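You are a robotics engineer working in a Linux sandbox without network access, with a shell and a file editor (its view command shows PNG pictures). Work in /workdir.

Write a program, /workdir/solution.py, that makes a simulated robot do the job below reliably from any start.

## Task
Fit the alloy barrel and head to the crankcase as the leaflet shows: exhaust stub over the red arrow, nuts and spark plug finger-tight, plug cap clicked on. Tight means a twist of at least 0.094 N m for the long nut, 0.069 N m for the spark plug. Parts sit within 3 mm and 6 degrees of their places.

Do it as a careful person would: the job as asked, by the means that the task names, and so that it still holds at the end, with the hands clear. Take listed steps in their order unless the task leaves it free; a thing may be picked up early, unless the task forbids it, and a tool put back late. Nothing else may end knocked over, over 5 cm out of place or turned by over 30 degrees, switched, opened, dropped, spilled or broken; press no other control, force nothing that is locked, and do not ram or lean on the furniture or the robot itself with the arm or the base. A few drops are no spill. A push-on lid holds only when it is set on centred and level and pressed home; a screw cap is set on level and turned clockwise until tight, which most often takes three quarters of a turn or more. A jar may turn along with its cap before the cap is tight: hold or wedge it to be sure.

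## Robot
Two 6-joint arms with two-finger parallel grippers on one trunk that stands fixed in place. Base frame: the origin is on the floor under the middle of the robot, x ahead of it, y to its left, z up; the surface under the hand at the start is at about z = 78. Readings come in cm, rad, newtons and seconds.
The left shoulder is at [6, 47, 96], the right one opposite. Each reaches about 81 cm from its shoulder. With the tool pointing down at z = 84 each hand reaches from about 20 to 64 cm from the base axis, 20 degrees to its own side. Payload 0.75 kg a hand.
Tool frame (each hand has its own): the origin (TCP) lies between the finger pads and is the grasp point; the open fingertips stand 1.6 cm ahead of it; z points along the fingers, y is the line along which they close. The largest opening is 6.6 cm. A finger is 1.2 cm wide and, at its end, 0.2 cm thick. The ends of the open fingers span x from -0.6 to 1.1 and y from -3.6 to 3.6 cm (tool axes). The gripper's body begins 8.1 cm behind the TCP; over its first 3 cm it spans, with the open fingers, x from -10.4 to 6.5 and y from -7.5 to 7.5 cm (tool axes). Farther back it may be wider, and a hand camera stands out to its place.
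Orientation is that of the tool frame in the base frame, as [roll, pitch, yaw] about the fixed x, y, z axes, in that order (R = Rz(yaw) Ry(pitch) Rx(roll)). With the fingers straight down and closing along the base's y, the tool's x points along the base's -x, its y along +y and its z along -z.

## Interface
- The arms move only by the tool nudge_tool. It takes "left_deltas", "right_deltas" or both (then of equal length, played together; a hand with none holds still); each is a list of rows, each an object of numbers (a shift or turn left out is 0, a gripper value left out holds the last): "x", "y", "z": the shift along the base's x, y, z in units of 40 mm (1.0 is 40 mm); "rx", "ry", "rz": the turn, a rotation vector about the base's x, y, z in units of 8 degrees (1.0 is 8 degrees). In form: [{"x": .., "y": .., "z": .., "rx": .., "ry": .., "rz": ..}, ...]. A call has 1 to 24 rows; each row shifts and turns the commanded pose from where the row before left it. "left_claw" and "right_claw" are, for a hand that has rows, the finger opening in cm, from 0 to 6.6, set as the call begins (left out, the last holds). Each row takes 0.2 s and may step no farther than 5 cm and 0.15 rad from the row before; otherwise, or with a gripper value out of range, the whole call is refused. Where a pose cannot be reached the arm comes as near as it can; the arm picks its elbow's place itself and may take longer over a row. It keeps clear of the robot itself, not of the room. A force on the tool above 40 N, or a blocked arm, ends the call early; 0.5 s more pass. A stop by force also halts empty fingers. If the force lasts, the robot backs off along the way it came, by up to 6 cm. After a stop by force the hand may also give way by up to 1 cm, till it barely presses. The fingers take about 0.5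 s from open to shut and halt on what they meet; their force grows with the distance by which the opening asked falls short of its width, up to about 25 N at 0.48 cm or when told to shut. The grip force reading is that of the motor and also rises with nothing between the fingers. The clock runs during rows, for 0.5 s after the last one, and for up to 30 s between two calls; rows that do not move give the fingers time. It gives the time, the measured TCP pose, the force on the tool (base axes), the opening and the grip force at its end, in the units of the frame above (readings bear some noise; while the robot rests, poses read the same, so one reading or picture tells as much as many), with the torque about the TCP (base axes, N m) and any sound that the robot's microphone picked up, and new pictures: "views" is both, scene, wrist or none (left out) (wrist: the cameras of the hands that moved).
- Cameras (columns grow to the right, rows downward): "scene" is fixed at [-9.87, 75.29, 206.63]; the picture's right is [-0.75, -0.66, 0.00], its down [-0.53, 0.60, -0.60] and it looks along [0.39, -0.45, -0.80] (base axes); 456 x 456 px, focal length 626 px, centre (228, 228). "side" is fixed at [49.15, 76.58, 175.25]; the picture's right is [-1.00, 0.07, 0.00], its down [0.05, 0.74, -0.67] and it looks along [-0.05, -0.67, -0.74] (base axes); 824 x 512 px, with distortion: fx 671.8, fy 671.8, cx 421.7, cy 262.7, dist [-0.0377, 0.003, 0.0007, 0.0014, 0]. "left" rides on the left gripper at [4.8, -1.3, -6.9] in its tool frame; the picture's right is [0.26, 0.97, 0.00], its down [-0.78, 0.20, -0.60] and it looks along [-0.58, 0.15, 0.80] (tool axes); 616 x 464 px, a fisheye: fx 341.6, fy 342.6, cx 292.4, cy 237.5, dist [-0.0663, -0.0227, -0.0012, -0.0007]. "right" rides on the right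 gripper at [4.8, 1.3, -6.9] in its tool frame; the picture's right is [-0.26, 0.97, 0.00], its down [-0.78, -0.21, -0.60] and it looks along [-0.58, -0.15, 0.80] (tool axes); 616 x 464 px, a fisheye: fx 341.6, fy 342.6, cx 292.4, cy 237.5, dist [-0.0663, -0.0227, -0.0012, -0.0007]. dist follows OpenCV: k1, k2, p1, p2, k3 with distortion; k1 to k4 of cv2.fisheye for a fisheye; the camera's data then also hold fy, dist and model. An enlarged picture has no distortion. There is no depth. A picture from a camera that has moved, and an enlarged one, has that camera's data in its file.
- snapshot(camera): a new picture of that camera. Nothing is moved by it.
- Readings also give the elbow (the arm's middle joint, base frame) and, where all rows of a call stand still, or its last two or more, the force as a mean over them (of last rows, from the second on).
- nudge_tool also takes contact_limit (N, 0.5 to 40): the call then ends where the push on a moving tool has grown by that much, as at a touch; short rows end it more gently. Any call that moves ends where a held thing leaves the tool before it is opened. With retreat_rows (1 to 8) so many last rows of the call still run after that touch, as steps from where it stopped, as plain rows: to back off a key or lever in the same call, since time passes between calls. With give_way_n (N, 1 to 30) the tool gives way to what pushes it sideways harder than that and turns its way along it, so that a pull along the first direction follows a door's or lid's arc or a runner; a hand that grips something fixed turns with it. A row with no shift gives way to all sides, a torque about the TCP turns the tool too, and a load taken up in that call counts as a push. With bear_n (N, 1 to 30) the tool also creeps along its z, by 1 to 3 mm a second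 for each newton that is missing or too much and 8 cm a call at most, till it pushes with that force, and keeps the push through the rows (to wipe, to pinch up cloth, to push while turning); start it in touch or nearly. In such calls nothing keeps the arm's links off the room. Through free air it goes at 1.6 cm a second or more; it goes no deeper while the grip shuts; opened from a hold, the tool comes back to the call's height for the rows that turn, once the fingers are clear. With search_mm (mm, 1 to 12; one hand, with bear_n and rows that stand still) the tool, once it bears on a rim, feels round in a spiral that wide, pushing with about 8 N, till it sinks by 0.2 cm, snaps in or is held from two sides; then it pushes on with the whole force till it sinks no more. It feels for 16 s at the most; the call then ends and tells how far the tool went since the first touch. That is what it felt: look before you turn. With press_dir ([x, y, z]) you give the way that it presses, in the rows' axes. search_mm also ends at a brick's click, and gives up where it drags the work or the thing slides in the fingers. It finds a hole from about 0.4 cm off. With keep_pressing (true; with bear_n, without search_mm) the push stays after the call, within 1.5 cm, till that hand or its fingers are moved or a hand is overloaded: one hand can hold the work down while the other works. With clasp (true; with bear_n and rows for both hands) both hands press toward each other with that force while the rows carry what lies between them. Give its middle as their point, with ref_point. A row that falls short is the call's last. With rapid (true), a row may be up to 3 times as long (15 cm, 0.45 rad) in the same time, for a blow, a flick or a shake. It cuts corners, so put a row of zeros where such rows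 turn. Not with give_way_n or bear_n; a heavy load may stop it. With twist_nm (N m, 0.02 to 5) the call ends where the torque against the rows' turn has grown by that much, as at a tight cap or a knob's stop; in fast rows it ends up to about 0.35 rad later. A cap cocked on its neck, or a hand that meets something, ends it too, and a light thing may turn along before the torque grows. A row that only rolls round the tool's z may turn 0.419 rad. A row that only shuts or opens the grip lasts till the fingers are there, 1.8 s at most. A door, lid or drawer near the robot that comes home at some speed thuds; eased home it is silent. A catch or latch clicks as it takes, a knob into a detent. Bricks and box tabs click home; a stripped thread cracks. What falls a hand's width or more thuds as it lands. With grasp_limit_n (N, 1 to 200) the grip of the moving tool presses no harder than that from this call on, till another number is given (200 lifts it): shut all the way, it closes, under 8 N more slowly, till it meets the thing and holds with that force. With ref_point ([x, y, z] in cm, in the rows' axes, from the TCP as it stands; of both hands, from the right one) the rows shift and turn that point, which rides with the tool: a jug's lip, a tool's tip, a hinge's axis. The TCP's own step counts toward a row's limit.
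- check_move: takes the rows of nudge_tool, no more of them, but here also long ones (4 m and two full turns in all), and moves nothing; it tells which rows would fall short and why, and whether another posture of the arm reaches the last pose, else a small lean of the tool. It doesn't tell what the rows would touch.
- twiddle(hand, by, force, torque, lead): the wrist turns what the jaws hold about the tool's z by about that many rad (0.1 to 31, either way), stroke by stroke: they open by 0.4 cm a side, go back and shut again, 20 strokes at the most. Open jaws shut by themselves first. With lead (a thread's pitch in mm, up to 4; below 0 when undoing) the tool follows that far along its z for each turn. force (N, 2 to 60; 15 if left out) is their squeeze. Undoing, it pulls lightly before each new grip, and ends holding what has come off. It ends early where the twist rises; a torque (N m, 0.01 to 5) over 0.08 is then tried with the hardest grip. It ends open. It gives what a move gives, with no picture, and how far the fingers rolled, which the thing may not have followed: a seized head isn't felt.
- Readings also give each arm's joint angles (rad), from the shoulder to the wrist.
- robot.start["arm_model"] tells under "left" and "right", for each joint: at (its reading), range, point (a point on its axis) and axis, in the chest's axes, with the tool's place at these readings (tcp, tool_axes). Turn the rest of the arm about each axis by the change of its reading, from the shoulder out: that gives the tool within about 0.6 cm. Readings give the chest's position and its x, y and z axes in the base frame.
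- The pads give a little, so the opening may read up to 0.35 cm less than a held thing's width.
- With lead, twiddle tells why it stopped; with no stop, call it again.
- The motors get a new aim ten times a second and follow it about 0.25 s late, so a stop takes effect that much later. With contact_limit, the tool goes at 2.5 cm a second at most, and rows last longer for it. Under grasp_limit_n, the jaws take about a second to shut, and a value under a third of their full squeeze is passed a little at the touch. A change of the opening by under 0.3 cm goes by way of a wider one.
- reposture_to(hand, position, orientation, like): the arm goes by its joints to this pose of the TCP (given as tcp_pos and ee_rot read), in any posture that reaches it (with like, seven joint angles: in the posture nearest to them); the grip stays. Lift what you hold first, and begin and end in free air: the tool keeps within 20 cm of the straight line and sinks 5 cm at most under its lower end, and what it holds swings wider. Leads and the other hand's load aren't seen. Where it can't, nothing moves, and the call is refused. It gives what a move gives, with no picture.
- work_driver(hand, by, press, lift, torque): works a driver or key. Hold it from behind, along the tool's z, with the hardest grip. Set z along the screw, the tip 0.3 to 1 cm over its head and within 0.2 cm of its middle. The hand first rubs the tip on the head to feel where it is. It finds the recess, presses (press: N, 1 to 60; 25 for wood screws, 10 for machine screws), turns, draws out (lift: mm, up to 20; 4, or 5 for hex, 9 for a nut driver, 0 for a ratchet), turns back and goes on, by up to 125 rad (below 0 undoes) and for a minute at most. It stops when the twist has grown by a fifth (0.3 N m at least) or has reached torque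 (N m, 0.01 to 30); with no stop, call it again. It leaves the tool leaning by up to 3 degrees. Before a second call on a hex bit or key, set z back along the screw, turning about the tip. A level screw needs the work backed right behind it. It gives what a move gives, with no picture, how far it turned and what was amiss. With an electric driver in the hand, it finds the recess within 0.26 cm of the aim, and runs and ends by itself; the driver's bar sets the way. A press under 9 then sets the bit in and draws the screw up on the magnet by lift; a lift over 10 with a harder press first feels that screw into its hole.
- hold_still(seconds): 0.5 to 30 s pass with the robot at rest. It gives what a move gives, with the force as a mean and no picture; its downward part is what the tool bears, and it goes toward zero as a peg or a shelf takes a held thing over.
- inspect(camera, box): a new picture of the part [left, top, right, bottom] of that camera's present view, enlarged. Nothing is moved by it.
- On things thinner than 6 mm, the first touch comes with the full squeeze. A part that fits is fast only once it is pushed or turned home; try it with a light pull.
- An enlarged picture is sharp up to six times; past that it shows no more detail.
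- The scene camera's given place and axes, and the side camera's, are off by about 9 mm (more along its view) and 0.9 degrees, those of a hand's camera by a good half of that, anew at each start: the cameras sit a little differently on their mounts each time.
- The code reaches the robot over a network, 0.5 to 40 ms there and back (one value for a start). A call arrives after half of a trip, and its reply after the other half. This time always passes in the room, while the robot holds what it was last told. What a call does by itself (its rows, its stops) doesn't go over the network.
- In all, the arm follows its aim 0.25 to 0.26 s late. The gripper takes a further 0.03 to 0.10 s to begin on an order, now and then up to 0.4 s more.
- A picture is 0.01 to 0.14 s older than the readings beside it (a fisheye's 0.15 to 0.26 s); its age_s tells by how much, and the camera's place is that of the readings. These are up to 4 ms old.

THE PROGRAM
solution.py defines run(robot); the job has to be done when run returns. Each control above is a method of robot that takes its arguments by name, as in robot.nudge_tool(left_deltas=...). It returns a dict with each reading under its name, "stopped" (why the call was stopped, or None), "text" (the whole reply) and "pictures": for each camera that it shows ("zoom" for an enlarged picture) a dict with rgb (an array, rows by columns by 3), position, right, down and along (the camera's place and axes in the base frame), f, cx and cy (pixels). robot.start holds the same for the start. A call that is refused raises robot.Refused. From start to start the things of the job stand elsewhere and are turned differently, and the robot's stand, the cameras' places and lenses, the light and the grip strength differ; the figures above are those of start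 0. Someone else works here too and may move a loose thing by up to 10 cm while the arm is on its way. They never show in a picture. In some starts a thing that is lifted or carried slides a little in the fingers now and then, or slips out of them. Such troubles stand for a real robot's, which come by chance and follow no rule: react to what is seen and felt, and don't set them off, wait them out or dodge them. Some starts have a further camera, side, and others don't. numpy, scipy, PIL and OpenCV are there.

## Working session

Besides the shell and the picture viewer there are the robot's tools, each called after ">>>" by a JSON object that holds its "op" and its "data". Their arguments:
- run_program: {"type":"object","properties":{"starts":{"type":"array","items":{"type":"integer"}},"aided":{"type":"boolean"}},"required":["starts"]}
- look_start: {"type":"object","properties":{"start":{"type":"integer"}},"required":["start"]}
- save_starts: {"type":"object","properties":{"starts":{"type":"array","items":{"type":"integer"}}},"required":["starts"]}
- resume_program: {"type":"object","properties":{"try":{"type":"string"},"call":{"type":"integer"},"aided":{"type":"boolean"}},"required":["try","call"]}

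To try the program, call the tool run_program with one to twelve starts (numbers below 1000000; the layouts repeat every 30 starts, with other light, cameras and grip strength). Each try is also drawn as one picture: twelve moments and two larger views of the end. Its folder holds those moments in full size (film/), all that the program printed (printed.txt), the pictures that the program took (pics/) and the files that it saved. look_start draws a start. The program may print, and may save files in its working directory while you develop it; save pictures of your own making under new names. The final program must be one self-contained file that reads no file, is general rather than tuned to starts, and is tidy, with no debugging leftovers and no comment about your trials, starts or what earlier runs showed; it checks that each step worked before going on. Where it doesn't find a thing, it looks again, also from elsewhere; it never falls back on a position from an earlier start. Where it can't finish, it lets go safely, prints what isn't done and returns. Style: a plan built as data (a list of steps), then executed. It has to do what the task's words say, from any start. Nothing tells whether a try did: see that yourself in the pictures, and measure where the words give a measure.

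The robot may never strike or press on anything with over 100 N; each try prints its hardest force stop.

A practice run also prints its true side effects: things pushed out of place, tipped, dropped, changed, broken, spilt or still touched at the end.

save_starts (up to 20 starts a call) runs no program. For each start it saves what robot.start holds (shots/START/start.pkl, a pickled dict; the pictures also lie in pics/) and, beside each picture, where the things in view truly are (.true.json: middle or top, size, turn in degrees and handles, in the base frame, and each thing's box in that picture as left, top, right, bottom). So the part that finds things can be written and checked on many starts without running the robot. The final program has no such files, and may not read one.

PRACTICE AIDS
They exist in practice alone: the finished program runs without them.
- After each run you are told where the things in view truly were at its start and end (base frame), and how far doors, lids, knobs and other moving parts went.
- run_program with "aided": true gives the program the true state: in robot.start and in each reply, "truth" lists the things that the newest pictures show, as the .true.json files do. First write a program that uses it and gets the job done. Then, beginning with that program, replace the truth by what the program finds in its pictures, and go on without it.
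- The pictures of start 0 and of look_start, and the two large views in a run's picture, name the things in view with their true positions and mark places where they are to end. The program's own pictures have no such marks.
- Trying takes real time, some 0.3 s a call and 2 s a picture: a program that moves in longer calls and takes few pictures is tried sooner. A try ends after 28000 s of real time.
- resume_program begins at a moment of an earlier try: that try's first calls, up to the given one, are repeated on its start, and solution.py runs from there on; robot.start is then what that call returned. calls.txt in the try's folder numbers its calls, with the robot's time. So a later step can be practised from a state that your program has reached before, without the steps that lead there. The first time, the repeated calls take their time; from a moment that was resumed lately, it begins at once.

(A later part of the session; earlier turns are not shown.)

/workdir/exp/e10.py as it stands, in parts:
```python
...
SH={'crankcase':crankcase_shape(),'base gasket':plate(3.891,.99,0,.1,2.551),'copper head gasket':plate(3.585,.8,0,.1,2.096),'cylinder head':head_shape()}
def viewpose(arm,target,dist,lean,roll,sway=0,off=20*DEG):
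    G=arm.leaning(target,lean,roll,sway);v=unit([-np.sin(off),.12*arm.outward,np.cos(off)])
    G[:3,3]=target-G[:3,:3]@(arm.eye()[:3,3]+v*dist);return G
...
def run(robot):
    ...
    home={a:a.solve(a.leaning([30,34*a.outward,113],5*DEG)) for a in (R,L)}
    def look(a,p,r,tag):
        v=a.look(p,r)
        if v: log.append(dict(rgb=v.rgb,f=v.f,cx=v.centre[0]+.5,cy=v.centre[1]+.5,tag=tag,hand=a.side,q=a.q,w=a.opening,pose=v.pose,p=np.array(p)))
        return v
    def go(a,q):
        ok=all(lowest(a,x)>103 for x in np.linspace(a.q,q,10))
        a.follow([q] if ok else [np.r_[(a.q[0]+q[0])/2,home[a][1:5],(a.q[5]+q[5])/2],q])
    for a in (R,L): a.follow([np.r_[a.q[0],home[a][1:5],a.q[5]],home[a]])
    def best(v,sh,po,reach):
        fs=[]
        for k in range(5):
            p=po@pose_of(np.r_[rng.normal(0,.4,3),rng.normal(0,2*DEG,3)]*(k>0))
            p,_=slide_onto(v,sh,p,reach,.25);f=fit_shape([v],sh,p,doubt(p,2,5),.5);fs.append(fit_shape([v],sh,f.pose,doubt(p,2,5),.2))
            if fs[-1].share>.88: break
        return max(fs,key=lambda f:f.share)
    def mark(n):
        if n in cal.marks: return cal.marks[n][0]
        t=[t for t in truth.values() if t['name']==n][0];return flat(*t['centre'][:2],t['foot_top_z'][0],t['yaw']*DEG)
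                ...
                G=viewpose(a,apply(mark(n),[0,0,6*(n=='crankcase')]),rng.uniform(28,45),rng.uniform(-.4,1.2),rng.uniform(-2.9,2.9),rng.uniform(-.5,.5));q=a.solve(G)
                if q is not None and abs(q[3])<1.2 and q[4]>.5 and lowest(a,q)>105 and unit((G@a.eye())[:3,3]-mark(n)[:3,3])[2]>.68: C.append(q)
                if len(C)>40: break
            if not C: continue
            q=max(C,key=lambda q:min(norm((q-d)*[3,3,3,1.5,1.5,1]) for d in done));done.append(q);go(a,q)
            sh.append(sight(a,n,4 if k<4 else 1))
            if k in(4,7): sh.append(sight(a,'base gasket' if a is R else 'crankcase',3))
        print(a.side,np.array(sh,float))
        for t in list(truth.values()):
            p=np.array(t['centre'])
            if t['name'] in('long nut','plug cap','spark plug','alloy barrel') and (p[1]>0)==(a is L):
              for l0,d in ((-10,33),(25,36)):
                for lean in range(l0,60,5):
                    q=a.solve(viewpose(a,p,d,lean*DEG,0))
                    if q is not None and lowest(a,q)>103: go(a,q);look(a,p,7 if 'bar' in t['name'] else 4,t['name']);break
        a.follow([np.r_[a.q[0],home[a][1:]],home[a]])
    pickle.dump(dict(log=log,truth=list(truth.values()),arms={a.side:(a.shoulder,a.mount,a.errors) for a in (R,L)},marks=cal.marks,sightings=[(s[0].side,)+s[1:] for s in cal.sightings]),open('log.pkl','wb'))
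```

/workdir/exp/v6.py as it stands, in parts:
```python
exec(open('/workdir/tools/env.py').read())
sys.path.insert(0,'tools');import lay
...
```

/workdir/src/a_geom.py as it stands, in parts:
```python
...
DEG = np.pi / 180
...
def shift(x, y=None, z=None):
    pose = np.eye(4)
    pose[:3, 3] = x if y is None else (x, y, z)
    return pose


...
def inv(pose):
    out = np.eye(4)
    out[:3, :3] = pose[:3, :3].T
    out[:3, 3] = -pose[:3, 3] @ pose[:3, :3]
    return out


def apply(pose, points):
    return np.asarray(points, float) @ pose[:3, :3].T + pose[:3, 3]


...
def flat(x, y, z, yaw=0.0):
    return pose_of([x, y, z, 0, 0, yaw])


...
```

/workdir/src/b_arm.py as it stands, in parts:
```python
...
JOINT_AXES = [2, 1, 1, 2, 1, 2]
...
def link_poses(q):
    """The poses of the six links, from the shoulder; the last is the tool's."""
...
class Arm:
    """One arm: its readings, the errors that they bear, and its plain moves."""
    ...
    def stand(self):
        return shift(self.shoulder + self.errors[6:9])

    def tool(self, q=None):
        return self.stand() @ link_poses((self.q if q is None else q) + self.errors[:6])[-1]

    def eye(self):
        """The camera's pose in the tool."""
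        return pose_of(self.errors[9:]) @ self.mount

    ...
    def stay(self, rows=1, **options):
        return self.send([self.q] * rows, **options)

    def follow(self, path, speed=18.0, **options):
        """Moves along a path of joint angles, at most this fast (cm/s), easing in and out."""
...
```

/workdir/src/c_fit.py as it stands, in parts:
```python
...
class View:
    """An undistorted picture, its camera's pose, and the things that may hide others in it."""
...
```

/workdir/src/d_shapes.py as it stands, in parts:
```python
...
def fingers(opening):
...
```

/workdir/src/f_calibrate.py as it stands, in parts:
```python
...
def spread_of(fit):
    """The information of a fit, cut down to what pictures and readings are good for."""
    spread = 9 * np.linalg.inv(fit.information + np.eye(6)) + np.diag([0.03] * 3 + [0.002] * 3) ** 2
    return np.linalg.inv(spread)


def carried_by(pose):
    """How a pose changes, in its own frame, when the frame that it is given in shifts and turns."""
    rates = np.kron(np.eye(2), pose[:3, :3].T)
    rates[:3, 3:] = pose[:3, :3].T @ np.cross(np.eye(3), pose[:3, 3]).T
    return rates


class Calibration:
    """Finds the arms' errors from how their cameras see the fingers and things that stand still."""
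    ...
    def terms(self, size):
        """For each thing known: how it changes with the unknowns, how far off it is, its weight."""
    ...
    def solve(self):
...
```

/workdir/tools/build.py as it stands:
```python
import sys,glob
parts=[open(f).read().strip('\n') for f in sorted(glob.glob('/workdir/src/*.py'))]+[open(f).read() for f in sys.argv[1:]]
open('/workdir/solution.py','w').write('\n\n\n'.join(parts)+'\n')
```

>>> {"op": "run_program", "data": {"starts": [120,122,125,127,129,135,138,139,142,144,147], "aided": true}}

```text
start 120: the program ran to its end; ended at 174 s after 91 calls; force stops 0; side effects: none; picture: runs/011_start120/film.png
truly, at the start (base frame, cm): crankcase middle [59.0, -11.0, 89.2], turned -90.0 degrees; base gasket middle [46.2, 6.5, 80.1], turned -84.0 degrees; alloy barrel middle [58.2, -27.4, 83.2], turned -105.0 degrees; copper head gasket middle [60.0, 6.0, 80.0], turned -98.0 degrees; cylinder head middle [42.5, -37.3, 80.7], turned -2.0 degrees; long nut middle [38.0, -14.2, 79.5], turned 158.0 degrees; long nut middle [39.1, -3.5, 78.7], turned 32.0 degrees; long nut middle [64.3, 13.9, 80.7], turned 166.0 degrees; long nut middle [68.4, -13.2, 79.5], turned 88.0 degrees; spark plug middle [55.1, 20.2, 82.4], turned 76.0 degrees; plug cap middle [45.2, 16.5, 81.7], turned -70.0 degrees; engine parts board middle [54.0, -11.0, 79.3], turned -90.0 degrees
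truly, at the end (base frame, cm): crankcase middle [59.0, -11.0, 89.2], turned -90.0 degrees; base gasket middle [46.2, 6.5, 80.1], turned -84.0 degrees; alloy barrel middle [58.2, -27.4, 83.2], turned -105.0 degrees; copper head gasket middle [60.0, 6.0, 80.0], turned -98.0 degrees; cylinder head middle [42.5, -37.3, 80.7], turned -2.0 degrees; long nut middle [38.0, -14.2, 79.5], turned 158.0 degrees; long nut middle [39.1, -3.5, 78.7], turned 32.0 degrees; long nut middle [64.3, 13.9, 80.7], turned 166.0 degrees; long nut middle [68.4, -13.2, 79.5], turned 88.0 degrees; spark plug middle [55.1, 20.2, 82.4], turned 76.0 degrees; plug cap middle [45.2, 16.5, 81.7], turned -70.0 degrees
truly, parts that move: vice jaw slides from 0 (shut) to 80 (open) mm: 0 at the start, 0 to 0 on the way, 0 at the end; vice screw bar turns from 0 (shut) to 200 (open) degrees: 0 at the start, 0 to 0 on the way, 0 at the end; parts scale tare button slides from 0 (shut) to 2 (open) mm: -0 at the start, -0 to -0 on the way, -0 at the end
right [0.96 0.96 0.93 0.93 0.93 1.   0.87 0.93 0.93  nan 0.93 0.93]
left [1.   1.   1.   1.    nan 0.93 1.   1.   1.   0.91 1.   0.93]

start 122: the program ran to its end; ended at 165 s after 92 calls; force stops 0; side effects: none; picture: runs/011_start122/film.png
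truly, at the start (base frame, cm): crankcase middle [56.3, -11.2, 89.1], turned 93.0 degrees; base gasket middle [36.2, 11.5, 80.1], turned -84.0 degrees; alloy barrel middle [56.7, -27.3, 83.2], turned 92.0 degrees; copper head gasket middle [50.0, 11.0, 80.0], turned -98.0 degrees; cylinder head middle [32.3, -22.7, 80.7], turned 158.0 degrees; long nut middle [54.5, 27.9, 79.5], turned 27.0 degrees; long nut middle [28.7, -0.5, 79.5], turned 78.0 degrees; long nut middle [50.1, 19.5, 80.7], turned 16.0 degrees; long nut middle [44.7, -8.9, 80.7], turned -1.0 degrees; spark plug middle [40.2, 27.6, 81.2], turned 57.0 degrees; plug cap middle [33.5, 27.8, 80.5], turned -50.0 degrees; engine parts board middle [44.0, -6.0, 79.3], turned -90.0 degrees
truly, at the end (base frame, cm): crankcase middle [56.3, -11.2, 89.1], turned 93.0 degrees; base gasket middle [36.2, 11.5, 80.1], turned -84.0 degrees; alloy barrel middle [56.7, -27.3, 83.2], turned 92.0 degrees; copper head gasket middle [50.0, 11.0, 80.0], turned -98.0 degrees; cylinder head middle [32.3, -22.7, 80.7], turned 158.0 degrees; long nut middle [54.5, 27.9, 79.5], turned 27.0 degrees; long nut middle [28.7, -0.5, 79.5], turned 78.0 degrees; long nut middle [50.1, 19.5, 80.7], turned 16.0 degrees; long nut middle [44.7, -8.9, 80.7], turned -1.0 degrees; spark plug middle [40.2, 27.6, 81.2], turned 57.0 degrees; plug cap middle [33.5, 27.8, 80.5], turned -50.0 degrees
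truly, parts that move: vice jaw slides from 0 (shut) to 80 (open) mm: 0 at the start, 0 to 0 on the way, 0 at the end; vice screw bar turns from 0 (shut) to 200 (open) degrees: 0 at the start, 0 to 0 on the way, 0 at the end
right [0.96 0.89 0.95 0.9  0.93 1.   0.9  0.84 0.96 1.   0.95 0.95]
left [1.   1.   1.   1.   1.   0.92 1.   1.   1.    nan 1.   1.  ]

start 125: the program ran to its end; ended at 182 s after 98 calls; force stops 0; side effects: none; picture: runs/011_start125/film.png
truly, at the start (base frame, cm): crankcase middle [49.0, -11.0, 89.2], turned -90.0 degrees; base gasket middle [36.2, 6.5, 80.1], turned -84.0 degrees; alloy barrel middle [60.3, -30.8, 82.6], turned -125.0 degrees; copper head gasket middle [50.0, 6.0, 80.0], turned -98.0 degrees; cylinder head middle [36.1, -28.9, 80.7], turned -108.0 degrees; long nut middle [38.8, -13.0, 80.7], turned -31.0 degrees; long nut middle [30.7, 22.6, 78.6], turned 64.0 degrees; long nut middle [37.6, -40.3, 80.7], turned 109.0 degrees; long nut middle [39.6, -6.1, 80.7], turned -166.0 degrees; spark plug middle [53.6, 21.5, 81.2], turned 66.0 degrees; plug cap middle [28.0, 6.2, 80.5], turned -114.0 degrees; engine parts board middle [44.0, -11.0, 79.3], turned -90.0 degrees
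truly, at the end (base frame, cm): crankcase middle [49.0, -11.0, 89.2], turned -90.0 degrees; base gasket middle [36.2, 6.5, 80.1], turned -84.0 degrees; alloy barrel middle [60.3, -30.8, 82.6], turned -125.0 degrees; copper head gasket middle [50.0, 6.0, 80.0], turned -98.0 degrees; cylinder head middle [36.1, -28.9, 80.7], turned -108.0 degrees; long nut middle [38.8, -13.0, 80.7], turned -31.0 degrees; long nut middle [30.7, 22.6, 78.6], turned 64.0 degrees; long nut middle [37.6, -40.3, 80.7], turned 109.0 degrees; long nut middle [39.6, -6.1, 80.7], turned -166.0 degrees; spark plug middle [53.6, 21.5, 81.2], turned 66.0 degrees; plug cap middle [28.0, 6.2, 80.5], turned -114.0 degrees; engine parts board middle [44.0, -11.0, 79.3], turned -90.0 degrees
truly, parts that move: vice jaw slides from 0 (shut) to 80 (open) mm: 0 at the start, 0 to 0 on the way, 0 at the end; vice screw bar turns from 0 (shut) to 200 (open) degrees: 0 at the start, 0 to 0 on the way, 0 at the end; parts scale tare button slides from 0 (shut) to 2 (open) mm: -0 at the start, -0 to -0 on the way, -0 at the end
right [0.92 0.91 0.91 0.9  0.96 1.   0.79 0.92 0.87  nan 0.95 0.92]
left [1.   0.99 1.   1.   1.   0.93 1.   1.   1.   0.95 1.   0.98]

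start 127: the program ran to its end; ended at 195 s after 102 calls; force stops 0; side effects: none; picture: runs/011_start127/film.png
truly, at the start (base frame, cm): crankcase middle [49.0, -6.0, 89.2], turned -90.0 degrees; base gasket middle [36.2, 11.5, 80.1], turned -84.0 degrees; alloy barrel middle [60.4, -29.4, 82.5], turned 150.0 degrees; copper head gasket middle [50.0, 11.0, 80.0], turned -98.0 degrees; cylinder head middle [37.0, -21.4, 80.7], turned -97.0 degrees; long nut middle [55.7, -18.0, 80.7], turned 171.0 degrees; long nut middle [59.8, -6.7, 79.5], turned 75.0 degrees; long nut middle [29.0, -12.7, 79.5], turned -14.0 degrees; long nut middle [27.7, -6.9, 79.5], turned 121.0 degrees; spark plug middle [31.1, 24.6, 82.4], turned 77.0 degrees; plug cap middle [35.6, 20.8, 81.7], turned 38.0 degrees; engine parts board middle [44.0, -6.0, 79.3], turned -90.0 degrees; engine leaflet middle [67.6, 21.0, 91.3], turned -90.0 degrees
truly, at the end (base frame, cm): crankcase middle [49.0, -6.0, 89.2], turned -90.0 degrees; base gasket middle [36.2, 11.5, 80.1], turned -84.0 degrees; alloy barrel middle [60.4, -29.4, 82.5], turned 150.0 degrees; copper head gasket middle [50.0, 11.0, 80.0], turned -98.0 degrees; cylinder head middle [37.0, -21.4, 80.7], turned -97.0 degrees; long nut middle [55.7, -18.0, 80.7], turned 171.0 degrees; long nut middle [59.8, -6.7, 79.5], turned 75.0 degrees; long nut middle [29.0, -12.7, 79.5], turned -14.0 degrees; long nut middle [27.7, -6.9, 79.5], turned 121.0 degrees; spark plug middle [31.1, 24.6, 82.4], turned 77.0 degrees; plug cap middle [35.6, 20.8, 81.7], turned 38.0 degrees
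truly, parts that move: vice jaw slides from 0 (shut) to 80 (open) mm: 0 at the start, 0 to 0 on the way, 0 at the end; vice screw bar turns from 0 (shut) to 200 (open) degrees: 0 at the start, 0 to 0 on the way, 0 at the end
right [0.93 0.93 0.92 0.91 0.88 0.89 0.91 0.9  0.88 0.99 0.97 0.95]
left [1.   0.99 1.   1.   1.   0.96 1.   1.   0.96 0.94 1.   0.95]

start 129: the program ran to its end; ended at 173 s after 95 calls; force stops 0; side effects: none; picture: runs/011_start129/film.png
truly, at the start (base frame, cm): crankcase middle [52.0, 3.1, 89.2], turned 70.0 degrees; base gasket middle [41.2, 21.5, 80.1], turned -84.0 degrees; alloy barrel middle [64.6, -18.5, 82.7], turned -69.0 degrees; copper head gasket middle [55.0, 21.0, 80.0], turned -98.0 degrees; cylinder head middle [38.9, -22.9, 80.7], turned 103.0 degrees; long nut middle [36.8, 31.0, 80.7], turned 129.0 degrees; long nut middle [63.6, 5.6, 79.5], turned -34.0 degrees; long nut middle [46.1, 30.1, 80.7], turned 121.0 degrees; long nut middle [40.1, 13.3, 80.7], turned -90.0 degrees; spark plug middle [48.8, 37.3, 81.2], turned -117.0 degrees; plug cap middle [34.0, 11.8, 80.5], turned 119.0 degrees; engine parts board middle [49.0, 4.0, 79.3], turned -90.0 degrees
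truly, at the end (base frame, cm): crankcase middle [52.0, 3.1, 89.2], turned 70.0 degrees; base gasket middle [41.2, 21.5, 80.1], turned -84.0 degrees; alloy barrel middle [64.6, -18.5, 82.7], turned -69.0 degrees; copper head gasket middle [55.0, 21.0, 80.0], turned -98.0 degrees; cylinder head middle [38.9, -22.9, 80.7], turned 103.0 degrees; long nut middle [36.8, 31.0, 80.7], turned 129.0 degrees; long nut middle [63.6, 5.6, 79.5], turned -34.0 degrees; long nut middle [46.1, 30.1, 80.7], turned 121.0 degrees; long nut middle [40.1, 13.3, 80.7], turned -90.0 degrees; spark plug middle [48.8, 37.3, 81.2], turned -117.0 degrees; plug cap middle [34.0, 11.8, 80.5], turned 119.0 degrees; vice jaw middle [32.0, -59.0, 85.0], slid to 0.0 (shut 0.0, open 8.0); vice screw bar middle [24.5, -59.0, 82.6], turned to 0.0 degrees (shut 0.0, open 200.0)
truly, parts that move: vice jaw slides from 0 (shut) to 80 (open) mm: 0 at the start, 0 to 0 on the way, 0 at the end; vice screw bar turns from 0 (shut) to 200 (open) degrees: 0 at the start, 0 to 0 on the way, 0 at the end; parts scale tare button slides from 0 (shut) to 2 (open) mm: -0 at the start, -0 to -0 on the way, -0 at the end
right [0.96 0.97 0.94 0.94 0.91 1.   0.88 0.89 0.82 1.   0.95 0.88]
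left [1.   0.99 1.   1.   1.   0.86 0.84 1.   1.   0.93 1.   0.96]

start 135: the program ran to its end; ended at 177 s after 94 calls; force stops 0; side effects: none; picture: runs/011_start135/film.png
truly, at the start (base frame, cm): crankcase middle [57.1, -10.3, 89.2], turned -69.0 degrees; base gasket middle [46.2, 6.5, 80.1], turned -84.0 degrees; alloy barrel middle [61.8, -39.8, 83.2], turned -12.0 degrees; copper head gasket middle [60.0, 6.0, 80.0], turned -98.0 degrees; cylinder head middle [44.4, -40.4, 80.7], turned -20.0 degrees; long nut middle [42.7, 22.2, 79.5], turned 137.0 degrees; long nut middle [45.8, 15.2, 80.7], turned 79.0 degrees; long nut middle [60.6, -22.5, 80.7], turned -80.0 degrees; long nut middle [38.8, 2.8, 79.5], turned 89.0 degrees; spark plug middle [52.1, 23.0, 81.2], turned 50.0 degrees; plug cap middle [63.9, 23.6, 79.0], turned 4.0 degrees; parts scale tare button middle [64.9, 59.5, 79.9], slid to -0.0 (shut 0.0, open 0.2); engine parts board middle [54.0, -11.0, 79.3], turned -90.0 degrees
truly, at the end (base frame, cm): crankcase middle [57.1, -10.3, 89.2], turned -69.0 degrees; base gasket middle [46.2, 6.5, 80.1], turned -84.0 degrees; alloy barrel middle [61.8, -39.8, 83.2], turned -12.0 degrees; copper head gasket middle [60.0, 6.0, 80.0], turned -98.0 degrees; cylinder head middle [44.4, -40.4, 80.7], turned -20.0 degrees; long nut middle [42.7, 22.2, 79.5], turned 137.0 degrees; long nut middle [45.8, 15.2, 80.7], turned 79.0 degrees; long nut middle [60.6, -22.5, 80.7], turned -80.0 degrees; long nut middle [38.8, 2.8, 79.5], turned 89.0 degrees; spark plug middle [52.1, 23.0, 81.2], turned 50.0 degrees; plug cap middle [63.9, 23.6, 79.0], turned 4.0 degrees
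truly, parts that move: parts scale tare button slides from 0 (shut) to 2 (open) mm: -0 at the start, -0 to -0 on the way, -0 at the end; vice jaw slides from 0 (shut) to 80 (open) mm: 0 at the start, 0 to 0 on the way, 0 at the end; vice screw bar turns from 0 (shut) to 200 (open) degrees: 0 at the start, 0 to 0 on the way, 0 at the end
right [0.9  0.98 0.88 0.94 0.9  1.   0.9  0.88 0.86 1.   0.96 0.95]
left [1.   1.   1.   1.   1.   0.96 0.99 1.   1.   0.93 1.   0.99]

start 138: the program ran to its end; ended at 176 s after 94 calls; force stops 0; side effects: none; picture: runs/011_start138/film.png
truly, at the start (base frame, cm): crankcase middle [49.0, -6.0, 89.2], turned -90.0 degrees; base gasket middle [36.2, 11.5, 80.1], turned -84.0 degrees; alloy barrel middle [52.1, -22.5, 83.2], turned 86.0 degrees; copper head gasket middle [50.0, 11.0, 80.0], turned -98.0 degrees; cylinder head middle [34.1, -22.5, 80.7], turned -177.0 degrees; long nut middle [58.9, -12.3, 79.5], turned 92.0 degrees; long nut middle [28.3, -1.2, 79.5], turned 116.0 degrees; long nut middle [29.7, -13.6, 79.5], turned -74.0 degrees; long nut middle [39.1, -5.7, 80.7], turned -171.0 degrees; spark plug middle [44.6, 22.9, 82.4], turned 151.0 degrees; plug cap middle [27.6, -4.9, 80.5], turned -178.0 degrees; engine parts board middle [44.0, -6.0, 79.3], turned -90.0 degrees; engine leaflet middle [67.6, 21.0, 91.3], turned -90.0 degrees
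truly, at the end (base frame, cm): crankcase middle [49.0, -6.0, 89.2], turned -90.0 degrees; base gasket middle [36.2, 11.5, 80.1], turned -84.0 degrees; alloy barrel middle [52.1, -22.5, 83.2], turned 86.0 degrees; copper head gasket middle [50.0, 11.0, 80.0], turned -98.0 degrees; cylinder head middle [34.1, -22.5, 80.7], turned -177.0 degrees; long nut middle [58.9, -12.3, 79.5], turned 92.0 degrees; long nut middle [28.3, -1.2, 79.5], turned 116.0 degrees; long nut middle [29.7, -13.6, 79.5], turned -74.0 degrees; long nut middle [39.1, -5.7, 80.7], turned -171.0 degrees; spark plug middle [44.6, 22.9, 82.4], turned 151.0 degrees; plug cap middle [27.6, -4.9, 80.5], turned -178.0 degrees
truly, parts that move: vice jaw slides from 0 (shut) to 80 (open) mm: 0 at the start, 0 to 0 on the way, 0 at the end; vice screw bar turns from 0 (shut) to 200 (open) degrees: 0 at the start, 0 to 0 on the way, 0 at the end
right [0.9  0.98 0.91 0.93 0.98 1.   0.86 0.89 0.93 0.99 0.97 0.96]
left [1.   1.   1.   1.   1.   0.94 1.   1.   0.93 0.97 1.   0.86]

start 139: the program ran to its end; ended at 180 s after 93 calls; force stops 0; side effects: none; picture: runs/011_start139/film.png
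truly, at the start (base frame, cm): crankcase middle [54.0, -1.0, 89.2], turned -90.0 degrees; base gasket middle [41.2, 16.5, 80.1], turned -84.0 degrees; alloy barrel middle [58.7, -29.7, 83.2], turned 85.0 degrees; copper head gasket middle [55.0, 16.0, 80.0], turned -98.0 degrees; cylinder head middle [37.8, -22.4, 80.7], turned 35.0 degrees; long nut middle [57.5, -10.9, 80.7], turned 132.0 degrees; long nut middle [34.7, -5.5, 79.5], turned 87.0 degrees; long nut middle [64.1, 0.6, 79.5], turned 125.0 degrees; long nut middle [33.8, 4.9, 78.7], turned 119.0 degrees; spark plug middle [50.7, 35.0, 81.2], turned -122.0 degrees; plug cap middle [35.8, 29.3, 81.7], turned -58.0 degrees; engine parts board middle [49.0, -1.0, 79.3], turned -90.0 degrees
truly, at the end (base frame, cm): crankcase middle [54.0, -1.0, 89.2], turned -90.0 degrees; base gasket middle [41.2, 16.5, 80.1], turned -84.0 degrees; alloy barrel middle [58.7, -29.7, 83.2], turned 85.0 degrees; copper head gasket middle [55.0, 16.0, 80.0], turned -98.0 degrees; cylinder head middle [37.8, -22.4, 80.7], turned 35.0 degrees; long nut middle [57.5, -10.9, 80.7], turned 132.0 degrees; long nut middle [34.7, -5.5, 79.5], turned 87.0 degrees; long nut middle [64.1, 0.6, 79.5], turned 125.0 degrees; long nut middle [33.8, 4.9, 78.7], turned 119.0 degrees; spark plug middle [50.7, 35.0, 81.2], turned -122.0 degrees; plug cap middle [35.8, 29.3, 81.7], turned -58.0 degrees; vice jaw middle [32.0, -64.0, 85.0], slid to 0.0 (shut 0.0, open 8.0); vice screw bar middle [24.5, -64.0, 82.6], turned to 0.0 degrees (shut 0.0, open 200.0)
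truly, parts that move: vice jaw slides from 0 (shut) to 80 (open) mm: 0 at the start, 0 to 0 on the way, 0 at the end; vice screw bar turns from 0 (shut) to 200 (open) degrees: 0 at the start, 0 to 0 on the way, 0 at the end
right [0.93 0.93 0.96 0.97 0.95 1.   0.93 0.93 0.88 1.   0.92 0.88]
left [1.   1.   1.   0.97 1.    nan 1.   1.   0.96 0.89 1.   1.  ]

start 142: the program ran to its end; ended at 180 s after 96 calls; force stops 0; side effects: none; picture: runs/011_start142/film.png
truly, at the start (base frame, cm): crankcase middle [48.4, -15.5, 89.2], turned 91.0 degrees; base gasket middle [36.2, 6.5, 80.1], turned -84.0 degrees; alloy barrel middle [59.0, -34.9, 82.9], turned -44.0 degrees; copper head gasket middle [50.0, 6.0, 80.0], turned -98.0 degrees; cylinder head middle [36.1, -37.6, 80.7], turned 88.0 degrees; long nut middle [27.9, 4.0, 79.5], turned -38.0 degrees; long nut middle [59.2, -22.7, 79.5], turned 136.0 degrees; long nut middle [29.8, -6.3, 79.5], turned 2.0 degrees; long nut middle [48.1, -5.3, 80.7], turned 12.0 degrees; spark plug middle [52.6, 24.8, 81.2], turned 95.0 degrees; plug cap middle [45.3, 22.9, 80.5], turned 55.0 degrees; engine parts board middle [44.0, -11.0, 79.3], turned -90.0 degrees; engine leaflet middle [68.7, 12.6, 91.3], turned -89.0 degrees
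truly, at the end (base frame, cm): crankcase middle [48.4, -15.5, 89.2], turned 91.0 degrees; base gasket middle [36.2, 6.5, 80.1], turned -84.0 degrees; alloy barrel middle [59.0, -34.9, 82.9], turned -44.0 degrees; copper head gasket middle [50.0, 6.0, 80.0], turned -98.0 degrees; cylinder head middle [36.1, -37.6, 80.7], turned 88.0 degrees; long nut middle [27.9, 4.0, 79.5], turned -38.0 degrees; long nut middle [59.2, -22.7, 79.5], turned 136.0 degrees; long nut middle [29.8, -6.3, 79.5], turned 2.0 degrees; long nut middle [48.1, -5.3, 80.7], turned 12.0 degrees; spark plug middle [52.6, 24.8, 81.2], turned 95.0 degrees; plug cap middle [45.3, 22.9, 80.5], turned 55.0 degrees; engine parts board middle [44.0, -11.0, 79.3], turned -90.0 degrees
truly, parts that move: vice jaw slides from 0 (shut) to 80 (open) mm: 0 at the start, 0 to 0 on the way, 0 at the end; vice screw bar turns from 0 (shut) to 200 (open) degrees: 0 at the start, 0 to 0 on the way, 0 at the end; parts scale tare button slides from 0 (shut) to 2 (open) mm: -0 at the start, -0 to -0 on the way, -0 at the end
right [0.91 0.95 0.9  0.96 0.93  nan 0.87 0.91 0.91 0.   0.95 0.83]
left [1.   1.   1.   0.98 1.   0.93 1.   1.   0.95 0.91 1.   0.94]

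start 144: the program ran to its end; ended at 185 s after 98 calls; force stops 0; side effects: none; picture: runs/011_start144/film.png
truly, at the start (base frame, cm): crankcase middle [59.5, -21.2, 88.9], turned -166.0 degrees; base gasket middle [36.2, 1.5, 80.1], turned -84.0 degrees; alloy barrel middle [57.5, -39.3, 83.2], turned 86.0 degrees; copper head gasket middle [50.0, 1.0, 80.0], turned -98.0 degrees; cylinder head middle [38.1, -34.3, 80.7], turned -158.0 degrees; long nut middle [43.9, 11.0, 80.7], turned 80.0 degrees; long nut middle [48.0, -41.6, 80.7], turned 164.0 degrees; long nut middle [32.2, -17.2, 80.7], turned -177.0 degrees; long nut middle [28.4, 6.8, 79.5], turned 34.0 degrees; spark plug middle [51.3, 19.6, 81.2], turned 129.0 degrees; plug cap middle [51.7, 10.9, 81.7], turned 168.0 degrees; engine parts board middle [44.0, -16.0, 79.3], turned -90.0 degrees; engine leaflet middle [68.6, 10.3, 91.3], turned -88.0 degrees
truly, at the end (base frame, cm): crankcase middle [59.5, -21.2, 88.9], turned -166.0 degrees; base gasket middle [36.2, 1.5, 80.1], turned -84.0 degrees; alloy barrel middle [57.5, -39.3, 83.2], turned 86.0 degrees; copper head gasket middle [50.0, 1.0, 80.0], turned -98.0 degrees; cylinder head middle [38.1, -34.3, 80.7], turned -158.0 degrees; long nut middle [43.9, 11.0, 80.7], turned 80.0 degrees; long nut middle [48.0, -41.6, 80.7], turned 164.0 degrees; long nut middle [32.2, -17.2, 80.7], turned -177.0 degrees; long nut middle [28.4, 6.8, 79.5], turned 34.0 degrees; spark plug middle [51.3, 19.6, 81.2], turned 129.0 degrees; plug cap middle [51.7, 10.9, 81.7], turned 168.0 degrees; engine parts board middle [44.0, -16.0, 79.3], turned -90.0 degrees
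truly, parts that move: vice jaw slides from 0 (shut) to 80 (open) mm: 0 at the start, 0 to 0 on the way, 0 at the end; vice screw bar turns from 0 (shut) to 200 (open) degrees: 0 at the start, 0 to 0 on the way, 0 at the end; parts scale tare button slides from 0 (shut) to 2 (open) mm: -0 at the start, -0 to -0 on the way, -0 at the end
right [0.55 0.92 0.5  0.88 0.44 1.   0.87 0.44 0.89  nan 0.51 0.87]
left [1.   1.   1.   1.   1.    nan 0.91 1.   0.96 0.82 1.   1.  ]

start 147: the program ran to its end; ended at 194 s after 100 calls; force stops 0; side effects: none; picture: runs/011_start147/film.png
truly, at the start (base frame, cm): crankcase middle [59.0, -1.0, 89.2], turned -90.0 degrees; base gasket middle [46.2, 16.5, 80.1], turned -84.0 degrees; alloy barrel middle [65.1, -19.7, 83.2], turned -121.0 degrees; copper head gasket middle [60.0, 16.0, 80.0], turned -98.0 degrees; cylinder head middle [46.8, -21.0, 80.7], turned -85.0 degrees; long nut middle [48.2, 29.5, 80.7], turned 173.0 degrees; long nut middle [40.7, 6.7, 80.7], turned -77.0 degrees; long nut middle [41.3, -12.4, 80.7], turned -83.0 degrees; long nut middle [37.9, 12.0, 79.5], turned 24.0 degrees; spark plug middle [50.0, 35.3, 81.2], turned -153.0 degrees; plug cap middle [44.5, 33.3, 79.0], turned -175.0 degrees; engine parts board middle [54.0, -1.0, 79.3], turned -90.0 degrees
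truly, at the end (base frame, cm): crankcase middle [59.0, -1.0, 89.2], turned -90.0 degrees; base gasket middle [46.2, 16.5, 80.1], turned -84.0 degrees; alloy barrel middle [65.1, -19.7, 83.2], turned -121.0 degrees; copper head gasket middle [60.0, 16.0, 80.0], turned -98.0 degrees; cylinder head middle [46.8, -21.0, 80.7], turned -85.0 degrees; long nut middle [48.2, 29.5, 80.7], turned 173.0 degrees; long nut middle [40.7, 6.7, 80.7], turned -77.0 degrees; long nut middle [41.3, -12.4, 80.7], turned -83.0 degrees; long nut middle [37.9, 12.0, 79.5], turned 24.0 degrees; spark plug middle [50.0, 35.3, 81.2], turned -153.0 degrees; plug cap middle [44.5, 33.3, 79.0], turned -175.0 degrees; vice jaw middle [37.0, -64.0, 85.0], slid to 0.0 (shut 0.0, open 8.0); vice screw bar middle [29.5, -64.0, 82.6], turned to 0.0 degrees (shut 0.0, open 200.0)
truly, parts that move: vice jaw slides from 0 (shut) to 80 (open) mm: 0 at the start, 0 to 0 on the way, 0 at the end; vice screw bar turns from 0 (shut) to 200 (open) degrees: 0 at the start, 0 to 0 on the way, 0 at the end; parts scale tare button slides from 0 (shut) to 2 (open) mm: -0 at the start, -0 to -0 on the way, -0 at the end
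right [0.95 0.95 1.   0.94 0.94 0.   0.85 0.93 0.83 1.   0.91 0.88]
left [1.   1.   1.   1.   1.   0.88 1.   1.   0.95 0.98 1.   0.94]
```

```bash
df -h /workdir | tail -1; du -sh /workdir/runs
```

```text
/dev/vda        252G  2.9G   79G   4% /
1.3G	/workdir/runs
```

```bash
cd /workdir; export OMP_NUM_THREADS=1 OPENBLAS_NUM_THREADS=1; cat >> tools/env.py <<'E'
RUNS=['/workdir/runs/010_start121']+sorted(glob.glob('/workdir/runs/011_start*'))
def load(run):
    D=pickle.load(open(run+'/log.pkl','rb'));A={}
    for side,(sh,mount,err) in D['arms'].items():
        a=Arm.__new__(Arm);a.side=side;a.outward=1 if side=='left' else -1;a.shoulder,a.mount,a.errors=sh,mount,err;A[side]=a
    D['A']=A
    T={t['name']:t for t in D['truth']};n=[k for k in D['marks'] if not T[k].get('tilt')]
    P=np.array([D['marks'][k][0][:2,3] for k in n]);Q=np.array([T[k]['centre'][:2] for k in n]);p,q=P-P.mean(0),Q-Q.mean(0)
    yaw=np.arctan2((p[:,0]*q[:,1]-p[:,1]*q[:,0]).sum(),(p*q).sum());D['G']=flat(*Q.mean(0),0,yaw)@shift(*-P.mean(0),0)
    return D
def viewof(D,z,true=True):
    a=D['A'][z['hand']];T=(D['G'] if true else np.eye(4))@a.tool(z['q']);return View(z,T@a.eye(),[(fingers(z['w']),T)])
E
cat > exp/k5.py <<'E'
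exec(open('/workdir/tools/env.py').read())
def grav(q):
    F=link_poses(q);ax=[p[:3,k] for p,k in zip(F,JOINT_AXES)]
    ms=[(1,.79,apply(F[1],[2,0,22.6])),(2,.32,apply(F[2],[0,0,10.5])),(3,.41,apply(F[3],[0,0,-4.9])),(4,.115,apply(F[4],[0,0,4.7])),(5,.85,apply(F[5],[-1.6,0,-10.5]))]
    return np.array([sum(np.cross(p-F[j][:3,3],[0,0,-9.81*m])@ax[j]/100 for k,m,p in ms if k>=j) for j in range(6)])
ALL=[]
for run in RUNS:
    D=load(run);arms=list(D['A'].values());c=Calibration(arms);c.marks=D['marks'];c.sightings=[(D['A'][s[0]],)+s[1:] for s in D['sightings']]
    size=30+6*len(c.marks);T=list(c.terms(size));names=['crankcase','cylinder head','base gasket','copper head gasket']
    out=[]
    for mode in ('','scale','scale f','scale grav','scale sign','scale gain','scale tilt','scale sin','scale grav sign'):
        rows=[]
        for i,(J,r,W) in enumerate(T):
            X=np.zeros((len(r),4+2*34))
            if i<len(c.sightings) and c.sightings[i][2]:
                a,q,m,seen,_=c.sightings[i];k=arms.index(a);Jq=J[:,15*k:15*k+6];o=4+34*k;g=grav(q+a.errors[:6])
                mid=apply(seen,[0,0,8*(m=='crankcase')]);ray=seen[:3,:3].T@mid
                if 'scale' in mode: X[:3,names.index(m)]=ray*.01
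                if ' f' in mode: X[:3,o]=seen[2,:3]*mid[2]*.01
                if 'grav' in mode: X[:,o+1:o+7]=Jq*g*.01
                if 'sign' in mode: X[:,o+7:o+13]=Jq*np.tanh(g/.05)*.01
                if 'gain' in mode: X[:,o+13:o+19]=Jq*(q-[0,0,1.5,0,1.3,0])*.01
                if 'sin' in mode: X[:,o+19:o+25]=Jq*np.sin(q)*.01;X[:,o+25:o+31]=Jq*np.cos(q)*.01
                if 'tilt' in mode: X[:,o+31:o+33]=carried_by(inv(a.stand())@a.tool(q)@a.eye()@seen)[:,3:5]*.01
            rows.append((np.c_[J,X],r,W))
        x=np.zeros(size+72);P=np.diag(np.r_[np.ones(size)*.1,np.ones(72)])
        for it in range(8):
            H=P.copy();g=0
            for J,r,W in rows:
                e=r+J@x;w=J.T@W/(1+e@W@e/30);H+=w@J;g=g+w@r
            x=-np.linalg.solve(H,g)
        chi=np.array([(r+J@x)@W@(r+J@x) for J,r,W in rows]);out.append((30*np.log1p(chi/30)).mean())
        if mode=='scale': sc=x[size:size+4]
        if mode=='scale sign': sg=x[size+4:].reshape(2,34)[:,10:13]
        if mode=='scale grav': gr=x[size+4:].reshape(2,34)[:,2:7]
    print(run[-3:],np.array(out).round(1),'scale',sc,'sign',sg.ravel(),'grav',gr[0]);ALL.append(out)
print(np.mean(ALL,0))
E
python exp/k5.py
```

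```text
121 [13.6 13.5 13.4 11.9 12.2 10.1 12.6  8.  11.2] scale [ 0.12 -0.15  0.02 -0.15] sign [ 0.04 -0.14 -0.55 -0.1   0.22  0.26] grav [-0.03 -0.02  0.15  0.02 -2.01]
120 [22.5 21.9 20.5 21.1 20.4 16.9 21.7 14.8 18.5] scale [ 0.19 -0.57 -0.06 -0.46] sign [ 0.26  0.68 -0.31 -0.14  0.04  0.55] grav [ 0.04  1.38  0.29 -0.81 -1.17]
122 [21.6 18.5 18.4 16.2 16.7 13.8 17.9 13.3 15.2] scale [ 1.02 -0.81  0.76  1.7 ] sign [-0.31  0.05 -0.11  0.22  0.58 -0.83] grav [-0.03  0.58 -0.32  0.12 -0.96]
125 [28.4 26.7 26.4 23.6 23.2 20.5 25.6 15.3 21.8] scale [ 0.86 -0.82  0.57  0.35] sign [ 0.31 -0.07 -0.84  0.46  0.75 -0.77] grav [ 0.1   0.42  1.37  0.07 -2.26]
127 [23.3 22.1 22.1 21.3 20.8 17.1 21.8 14.7 18.9] scale [-0.23 -1.14 -0.23  0.15] sign [ 0.21 -0.12 -0.55  0.05  0.19 -1.42] grav [ 0.13  0.54  0.06 -0.99 -0.78]
129 [15.  14.9 14.8 13.9 12.7 12.9 14.5  9.6 11.3] scale [0.19 0.45 0.01 0.12] sign [-0.05 -0.27 -1.4   0.02  0.21 -0.3 ] grav [-0.02 -0.68  0.6   0.81 -1.78]
135 [17.1 16.5 16.4 14.6 15.1 14.  15.1 12.4 13.8] scale [0.65 0.6  0.27 0.22] sign [ 0.03 -0.38 -0.69  0.03 -0.68 -0.39] grav [ 0.19  1.16  1.08 -1.34 -1.44]
138 [14.2 13.2 13.1 10.9 11.6  9.9 12.6  8.2  9.6] scale [-0.07 -0.97 -0.31  0.11] sign [ 0.02  0.02 -0.08 -0.09  0.14 -0.9 ] grav [ 0.08  1.2   0.2  -0.23 -1.03]
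139 [21.5 20.8 20.8 19.1 20.5 12.2 20.5 11.1 18.8] scale [0.89 0.51 0.21 0.05] sign [-0.04  0.19 -0.24  0.13  0.09 -0.04] grav [ 0.11  0.13  0.72  1.87 -0.  ]
142 [13.7 13.1 12.5 11.6 11.7  9.1 12.4  6.7 11.2] scale [ 0.65  0.04  0.05 -0.08] sign [-0.28  0.02 -0.03  0.27  0.99 -0.13] grav [ 0.02  0.34 -1.19 -0.48 -0.36]
144 [22.  21.4 20.9 18.7 15.9 13.8 20.8 12.3 13.1] scale [ 0.22  1.59 -0.13 -0.1 ] sign [-0.   -0.05 -2.17 -0.32  0.38 -1.11] grav [-0.   -1.17  1.23 -0.92 -1.81]
147 [14.9 13.3 13.2 10.4 12.3 10.8 12.8  8.2  9.1] scale [-0.53  0.6  -1.03 -0.52] sign [ 0.13  0.15  0.25 -0.13  0.21 -0.44] grav [0.06 0.   1.17 1.62 0.81]
[18.98 18.   17.7  16.12 16.09 13.42 17.36 11.21 14.37]
```

```bash
cd /workdir; export OMP_NUM_THREADS=1 OPENBLAS_NUM_THREADS=1; cat > exp/k6.py <<'E'
exec(open('/workdir/exp/k5.py').read().split('ALL=[]')[0])
data=[];RES=[]
for run in RUNS:
    D=load(run);arms=list(D['A'].values());c=Calibration(arms);c.marks=D['marks'];c.sightings=[(D['A'][s[0]],)+s[1:] for s in D['sightings']]
    size=30+6*len(c.marks);T=list(c.terms(size));rows=[];last={}
    for i,(J,r,W) in enumerate(T):
        F={};k=0
        if i<len(c.sightings):
            a,q,m,seen,_=c.sightings[i];dq=q-last.get(a,(q,0))[0];d=np.where(abs(dq)>.01,np.sign(dq),last.get(a,(q,0))[1]);last[a]=(q,d)
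            if m:
                k=arms.index(a);Jq=J[:,15*k:15*k+6];g=grav(q+a.errors[:6]);L=link_poses(q+a.errors[:6]);O=L[-1]@a.eye()@seen;RES.append(r)
                for j in range(6):
                    for n,f in dict(grav=[g[j]/[1,3,3,.7,.7,.1][j]],sign=[np.tanh(g[j]/.03)],gain=[q[j]*2],sin=[np.sin(q[j]),np.cos(q[j])],sin2=[np.sin(2*q[j]),np.cos(2*q[j])],dir=[d[j]]).items(): F[n+str(j)]=np.outer(Jq[:,j],f)*.01
                    Cb=carried_by(inv(L[j])@O)
                    for u in range(6): F[f'link{j}{"xyzabc"[u]}']=Cb[:,u:u+1]*(.3 if u<3 else .01)
        rows.append((J,r,W,F,k))
    data.append(rows)
print('median abs',np.median(np.abs(RES),0)*[10,10,10,57,57,57],'90%',np.percentile(np.abs(RES),90,axis=0)*[10,10,10,57,57,57])
ex=[r[3] for r in data[0] if r[3]][0]
def cost(terms):
    tot=[];n=sum(ex[t].shape[1] for t in terms);X=[]
    for rows in data:
        R=[]
        for J,r,W,F,k in rows:
            E=np.zeros((len(r),2*n))
            if F and n: E[:,k*n:k*n+n]=np.hstack([F[t] for t in terms])
            R.append((np.c_[J,E],r,W))
        s=J.shape[1];x=np.zeros(s+2*n);P=np.diag(np.r_[np.ones(s)*.1,np.ones(2*n)])
        for it in range(5):
            H=P.copy();g=0
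            for J,r,W in R:
                e=r+J@x;w=J.T@W/(1+e@W@e/30);H+=w@J;g=g+w@r
            x=-np.linalg.solve(H,g)
        tot.append(np.mean([30*np.log1p((r+J@x)@W@(r+J@x)/30) for J,r,W in R]));X.append(x[s:].reshape(2,-1))
    return np.mean(tot),np.concatenate(X)
ch=[];print(cost(ch)[0])
for it in range(7):
    r=sorted((cost(ch+[t])[0],t) for t in ex if t not in ch);print([(round(a,1),t) for a,t in r[:6]]);ch.append(r[0][1])
X=cost(ch)[1];print(ch,X.mean(0),X.std(0))
E
time python exp/k6.py | sed 's/np.float64//g'
```

```text
median abs [0.64 0.59 0.65 0.19 0.23 0.27] 90% [2.16 2.11 1.92 0.59 0.7  0.89]
18.985454917415804
[((16.4), 'sin5'), ((16.7), 'dir5'), ((16.9), 'sin25'), ((17.0), 'gain5'), ((17.7), 'sin24'), ((17.8), 'sin4')]
[((15.2), 'sin24'), ((15.3), 'sin4'), ((15.4), 'sin22'), ((15.5), 'sin23'), ((15.5), 'sin2'), ((15.5), 'sin25')]
[((14.0), 'sin22'), ((14.0), 'sin2'), ((14.3), 'sin25'), ((14.3), 'dir5'), ((14.4), 'sin23'), ((14.4), 'sin20')]
[((13.0), 'sin25'), ((13.0), 'dir5'), ((13.0), 'sin23'), ((13.0), 'sin21'), ((13.1), 'sin3'), ((13.2), 'sin20')]
[((12.0), 'sin23'), ((12.0), 'sin21'), ((12.0), 'sin3'), ((12.2), 'gain2'), ((12.2), 'sin1'), ((12.3), 'dir5')]
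[((11.1), 'gain2'), ((11.1), 'sin21'), ((11.2), 'sin0'), ((11.2), 'sin20'), ((11.3), 'link1a'), ((11.3), 'sin1')]
[((10.3), 'sin21'), ((10.3), 'sin0'), ((10.4), 'sin20'), ((10.4), 'link1a'), ((10.5), 'link1c'), ((10.5), 'dir4')]
['sin5', 'sin24', 'sin22', 'sin25', 'sin23', 'gain2', 'sin21'] [-0.67  0.19  0.24  0.08  0.31  0.43  0.36  0.1  -0.11 -0.01 -0.02 -0.16  0.27] [0.66 0.76 0.67 0.7  1.07 0.83 0.55 0.62 0.42 0.57 1.   0.49 0.73]
real	0m14.219s
user	0m13.833s
sys	0m0.216s
```

```bash
cd /workdir; python - <<'E'
s=open('exp/e10.py').read()
s=s.replace("    for a in (R,L):\n        for k,p in enumerate([(38,-36),(58,-34),(57,-11),(37,-12)]):","    for a in (R,):\n        for k,p in enumerate([(44,-18)]):")
a=s.index("        for t in list(truth.values()):");b=s.index("        a.follow([np.r_[a.q[0],home[a][1:]],home[a]])")
s=s[:a]+'''        n='cylinder head';po=mark(n);q0=a.solve(viewpose(a,po[:3,3],32,0,0,0,10*DEG));print(q0);log.clear();go(a,q0)
        for j,lo,hi,m in ((5,-2.9,2.9,21),(4,-.02,.6,11),(3,-.6,.6,13),(2,-.15,.3,9),(1,-.4,.02,9),(0,-.4,.4,9)):
            g=np.linspace(lo,hi,m)
            for x in np.r_[g,g[-2::-1]]:
                a.follow([q0+x*np.eye(6)[j]],10);a.stay(1);v=look(a,po[:3,3],6.5,'sweep')
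                if v:
                    f=best(v,SH[n],po,1);log[-1].update(rgb=None,j=j,share=f.share,fit=f.pose,W=spread_of(f),count=f.count)
            a.follow([q0])
'''+s[b:]
open('exp/e11.py','w').write(s)
E
python tools/build.py exp/e11.py
```

```text
(no output)
```

>>> {"op": "run_program", "data": {"starts": [120,135], "aided": true}}

```text
start 120: the program ran to its end; ended at 384 s after 464 calls; force stops 0; side effects: none; picture: runs/012_start120/film.png
truly, at the start (base frame, cm): crankcase middle [59.0, -11.0, 89.2], turned -90.0 degrees; base gasket middle [46.2, 6.5, 80.1], turned -84.0 degrees; alloy barrel middle [58.2, -27.4, 83.2], turned -105.0 degrees; copper head gasket middle [60.0, 6.0, 80.0], turned -98.0 degrees; cylinder head middle [42.5, -37.3, 80.7], turned -2.0 degrees; long nut middle [38.0, -14.2, 79.5], turned 158.0 degrees; long nut middle [39.1, -3.5, 78.7], turned 32.0 degrees; long nut middle [64.3, 13.9, 80.7], turned 166.0 degrees; long nut middle [68.4, -13.2, 79.5], turned 88.0 degrees; spark plug middle [55.1, 20.2, 82.4], turned 76.0 degrees; plug cap middle [45.2, 16.5, 81.7], turned -70.0 degrees; engine parts board middle [54.0, -11.0, 79.3], turned -90.0 degrees
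truly, at the end (base frame, cm): crankcase middle [59.0, -11.0, 89.2], turned -90.0 degrees; base gasket middle [46.2, 6.5, 80.1], turned -84.0 degrees; alloy barrel middle [58.2, -27.4, 83.2], turned -105.0 degrees; copper head gasket middle [60.0, 6.0, 80.0], turned -98.0 degrees; cylinder head middle [42.5, -37.3, 80.7], turned -2.0 degrees; long nut middle [38.0, -14.2, 79.5], turned 158.0 degrees; long nut middle [39.1, -3.5, 78.7], turned 32.0 degrees; long nut middle [64.3, 13.9, 80.7], turned 166.0 degrees; long nut middle [68.4, -13.2, 79.5], turned 88.0 degrees; spark plug middle [55.1, 20.2, 82.4], turned 76.0 degrees; plug cap middle [45.2, 16.5, 81.7], turned -70.0 degrees
truly, parts that move: vice jaw slides from 0 (shut) to 80 (open) mm: 0 at the start, 0 to 0 on the way, 0 at the end; vice screw bar turns from 0 (shut) to 200 (open) degrees: 0 at the start, 0 to 0 on the way, 0 at the end
right [0.95 0.96 0.92 0.94 0.94 1.   0.93 0.93 0.92 1.   0.92 0.95]
[ 0.34  0.02  1.61  0.01  1.48 -0.  ]

start 135: the program ran to its end; ended at 400 s after 463 calls; force stops 0; side effects: none; picture: runs/012_start135/film.png
truly, at the start (base frame, cm): crankcase middle [57.1, -10.3, 89.2], turned -69.0 degrees; base gasket middle [46.2, 6.5, 80.1], turned -84.0 degrees; alloy barrel middle [61.8, -39.8, 83.2], turned -12.0 degrees; copper head gasket middle [60.0, 6.0, 80.0], turned -98.0 degrees; cylinder head middle [44.4, -40.4, 80.7], turned -20.0 degrees; long nut middle [42.7, 22.2, 79.5], turned 137.0 degrees; long nut middle [45.8, 15.2, 80.7], turned 79.0 degrees; long nut middle [60.6, -22.5, 80.7], turned -80.0 degrees; long nut middle [38.8, 2.8, 79.5], turned 89.0 degrees; spark plug middle [52.1, 23.0, 81.2], turned 50.0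 degrees; plug cap middle [63.9, 23.6, 79.0], turned 4.0 degrees; parts scale tare button middle [64.9, 59.5, 79.9], slid to -0.0 (shut 0.0, open 0.2); engine parts board middle [54.0, -11.0, 79.3], turned -90.0 degrees
truly, at the end (base frame, cm): crankcase middle [57.1, -10.3, 89.2], turned -69.0 degrees; base gasket middle [46.2, 6.5, 80.1], turned -84.0 degrees; alloy barrel middle [61.8, -39.8, 83.2], turned -12.0 degrees; copper head gasket middle [60.0, 6.0, 80.0], turned -98.0 degrees; cylinder head middle [44.4, -40.4, 80.7], turned -20.0 degrees; long nut middle [42.7, 22.2, 79.5], turned 137.0 degrees; long nut middle [45.8, 15.2, 80.7], turned 79.0 degrees; long nut middle [60.6, -22.5, 80.7], turned -80.0 degrees; long nut middle [38.8, 2.8, 79.5], turned 89.0 degrees; spark plug middle [52.1, 23.0, 81.2], turned 50.0 degrees; plug cap middle [63.9, 23.6, 79.0], turned 4.0 degrees
truly, parts that move: parts scale tare button slides from 0 (shut) to 2 (open) mm: -0 at the start, -0 to -0 on the way, -0 at the end; vice jaw slides from 0 (shut) to 80 (open) mm: 0 at the start, 0 to 0 on the way, 0 at the end; vice screw bar turns from 0 (shut) to 200 (open) degrees: 0 at the start, 0 to 0 on the way, 0 at the end
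right [0.91 0.98 0.87 0.94 0.9  1.   0.87 0.88 0.96  nan 0.95 0.85]
[ 0.26  0.05  1.58 -0.06  1.49  0.1 ]
```

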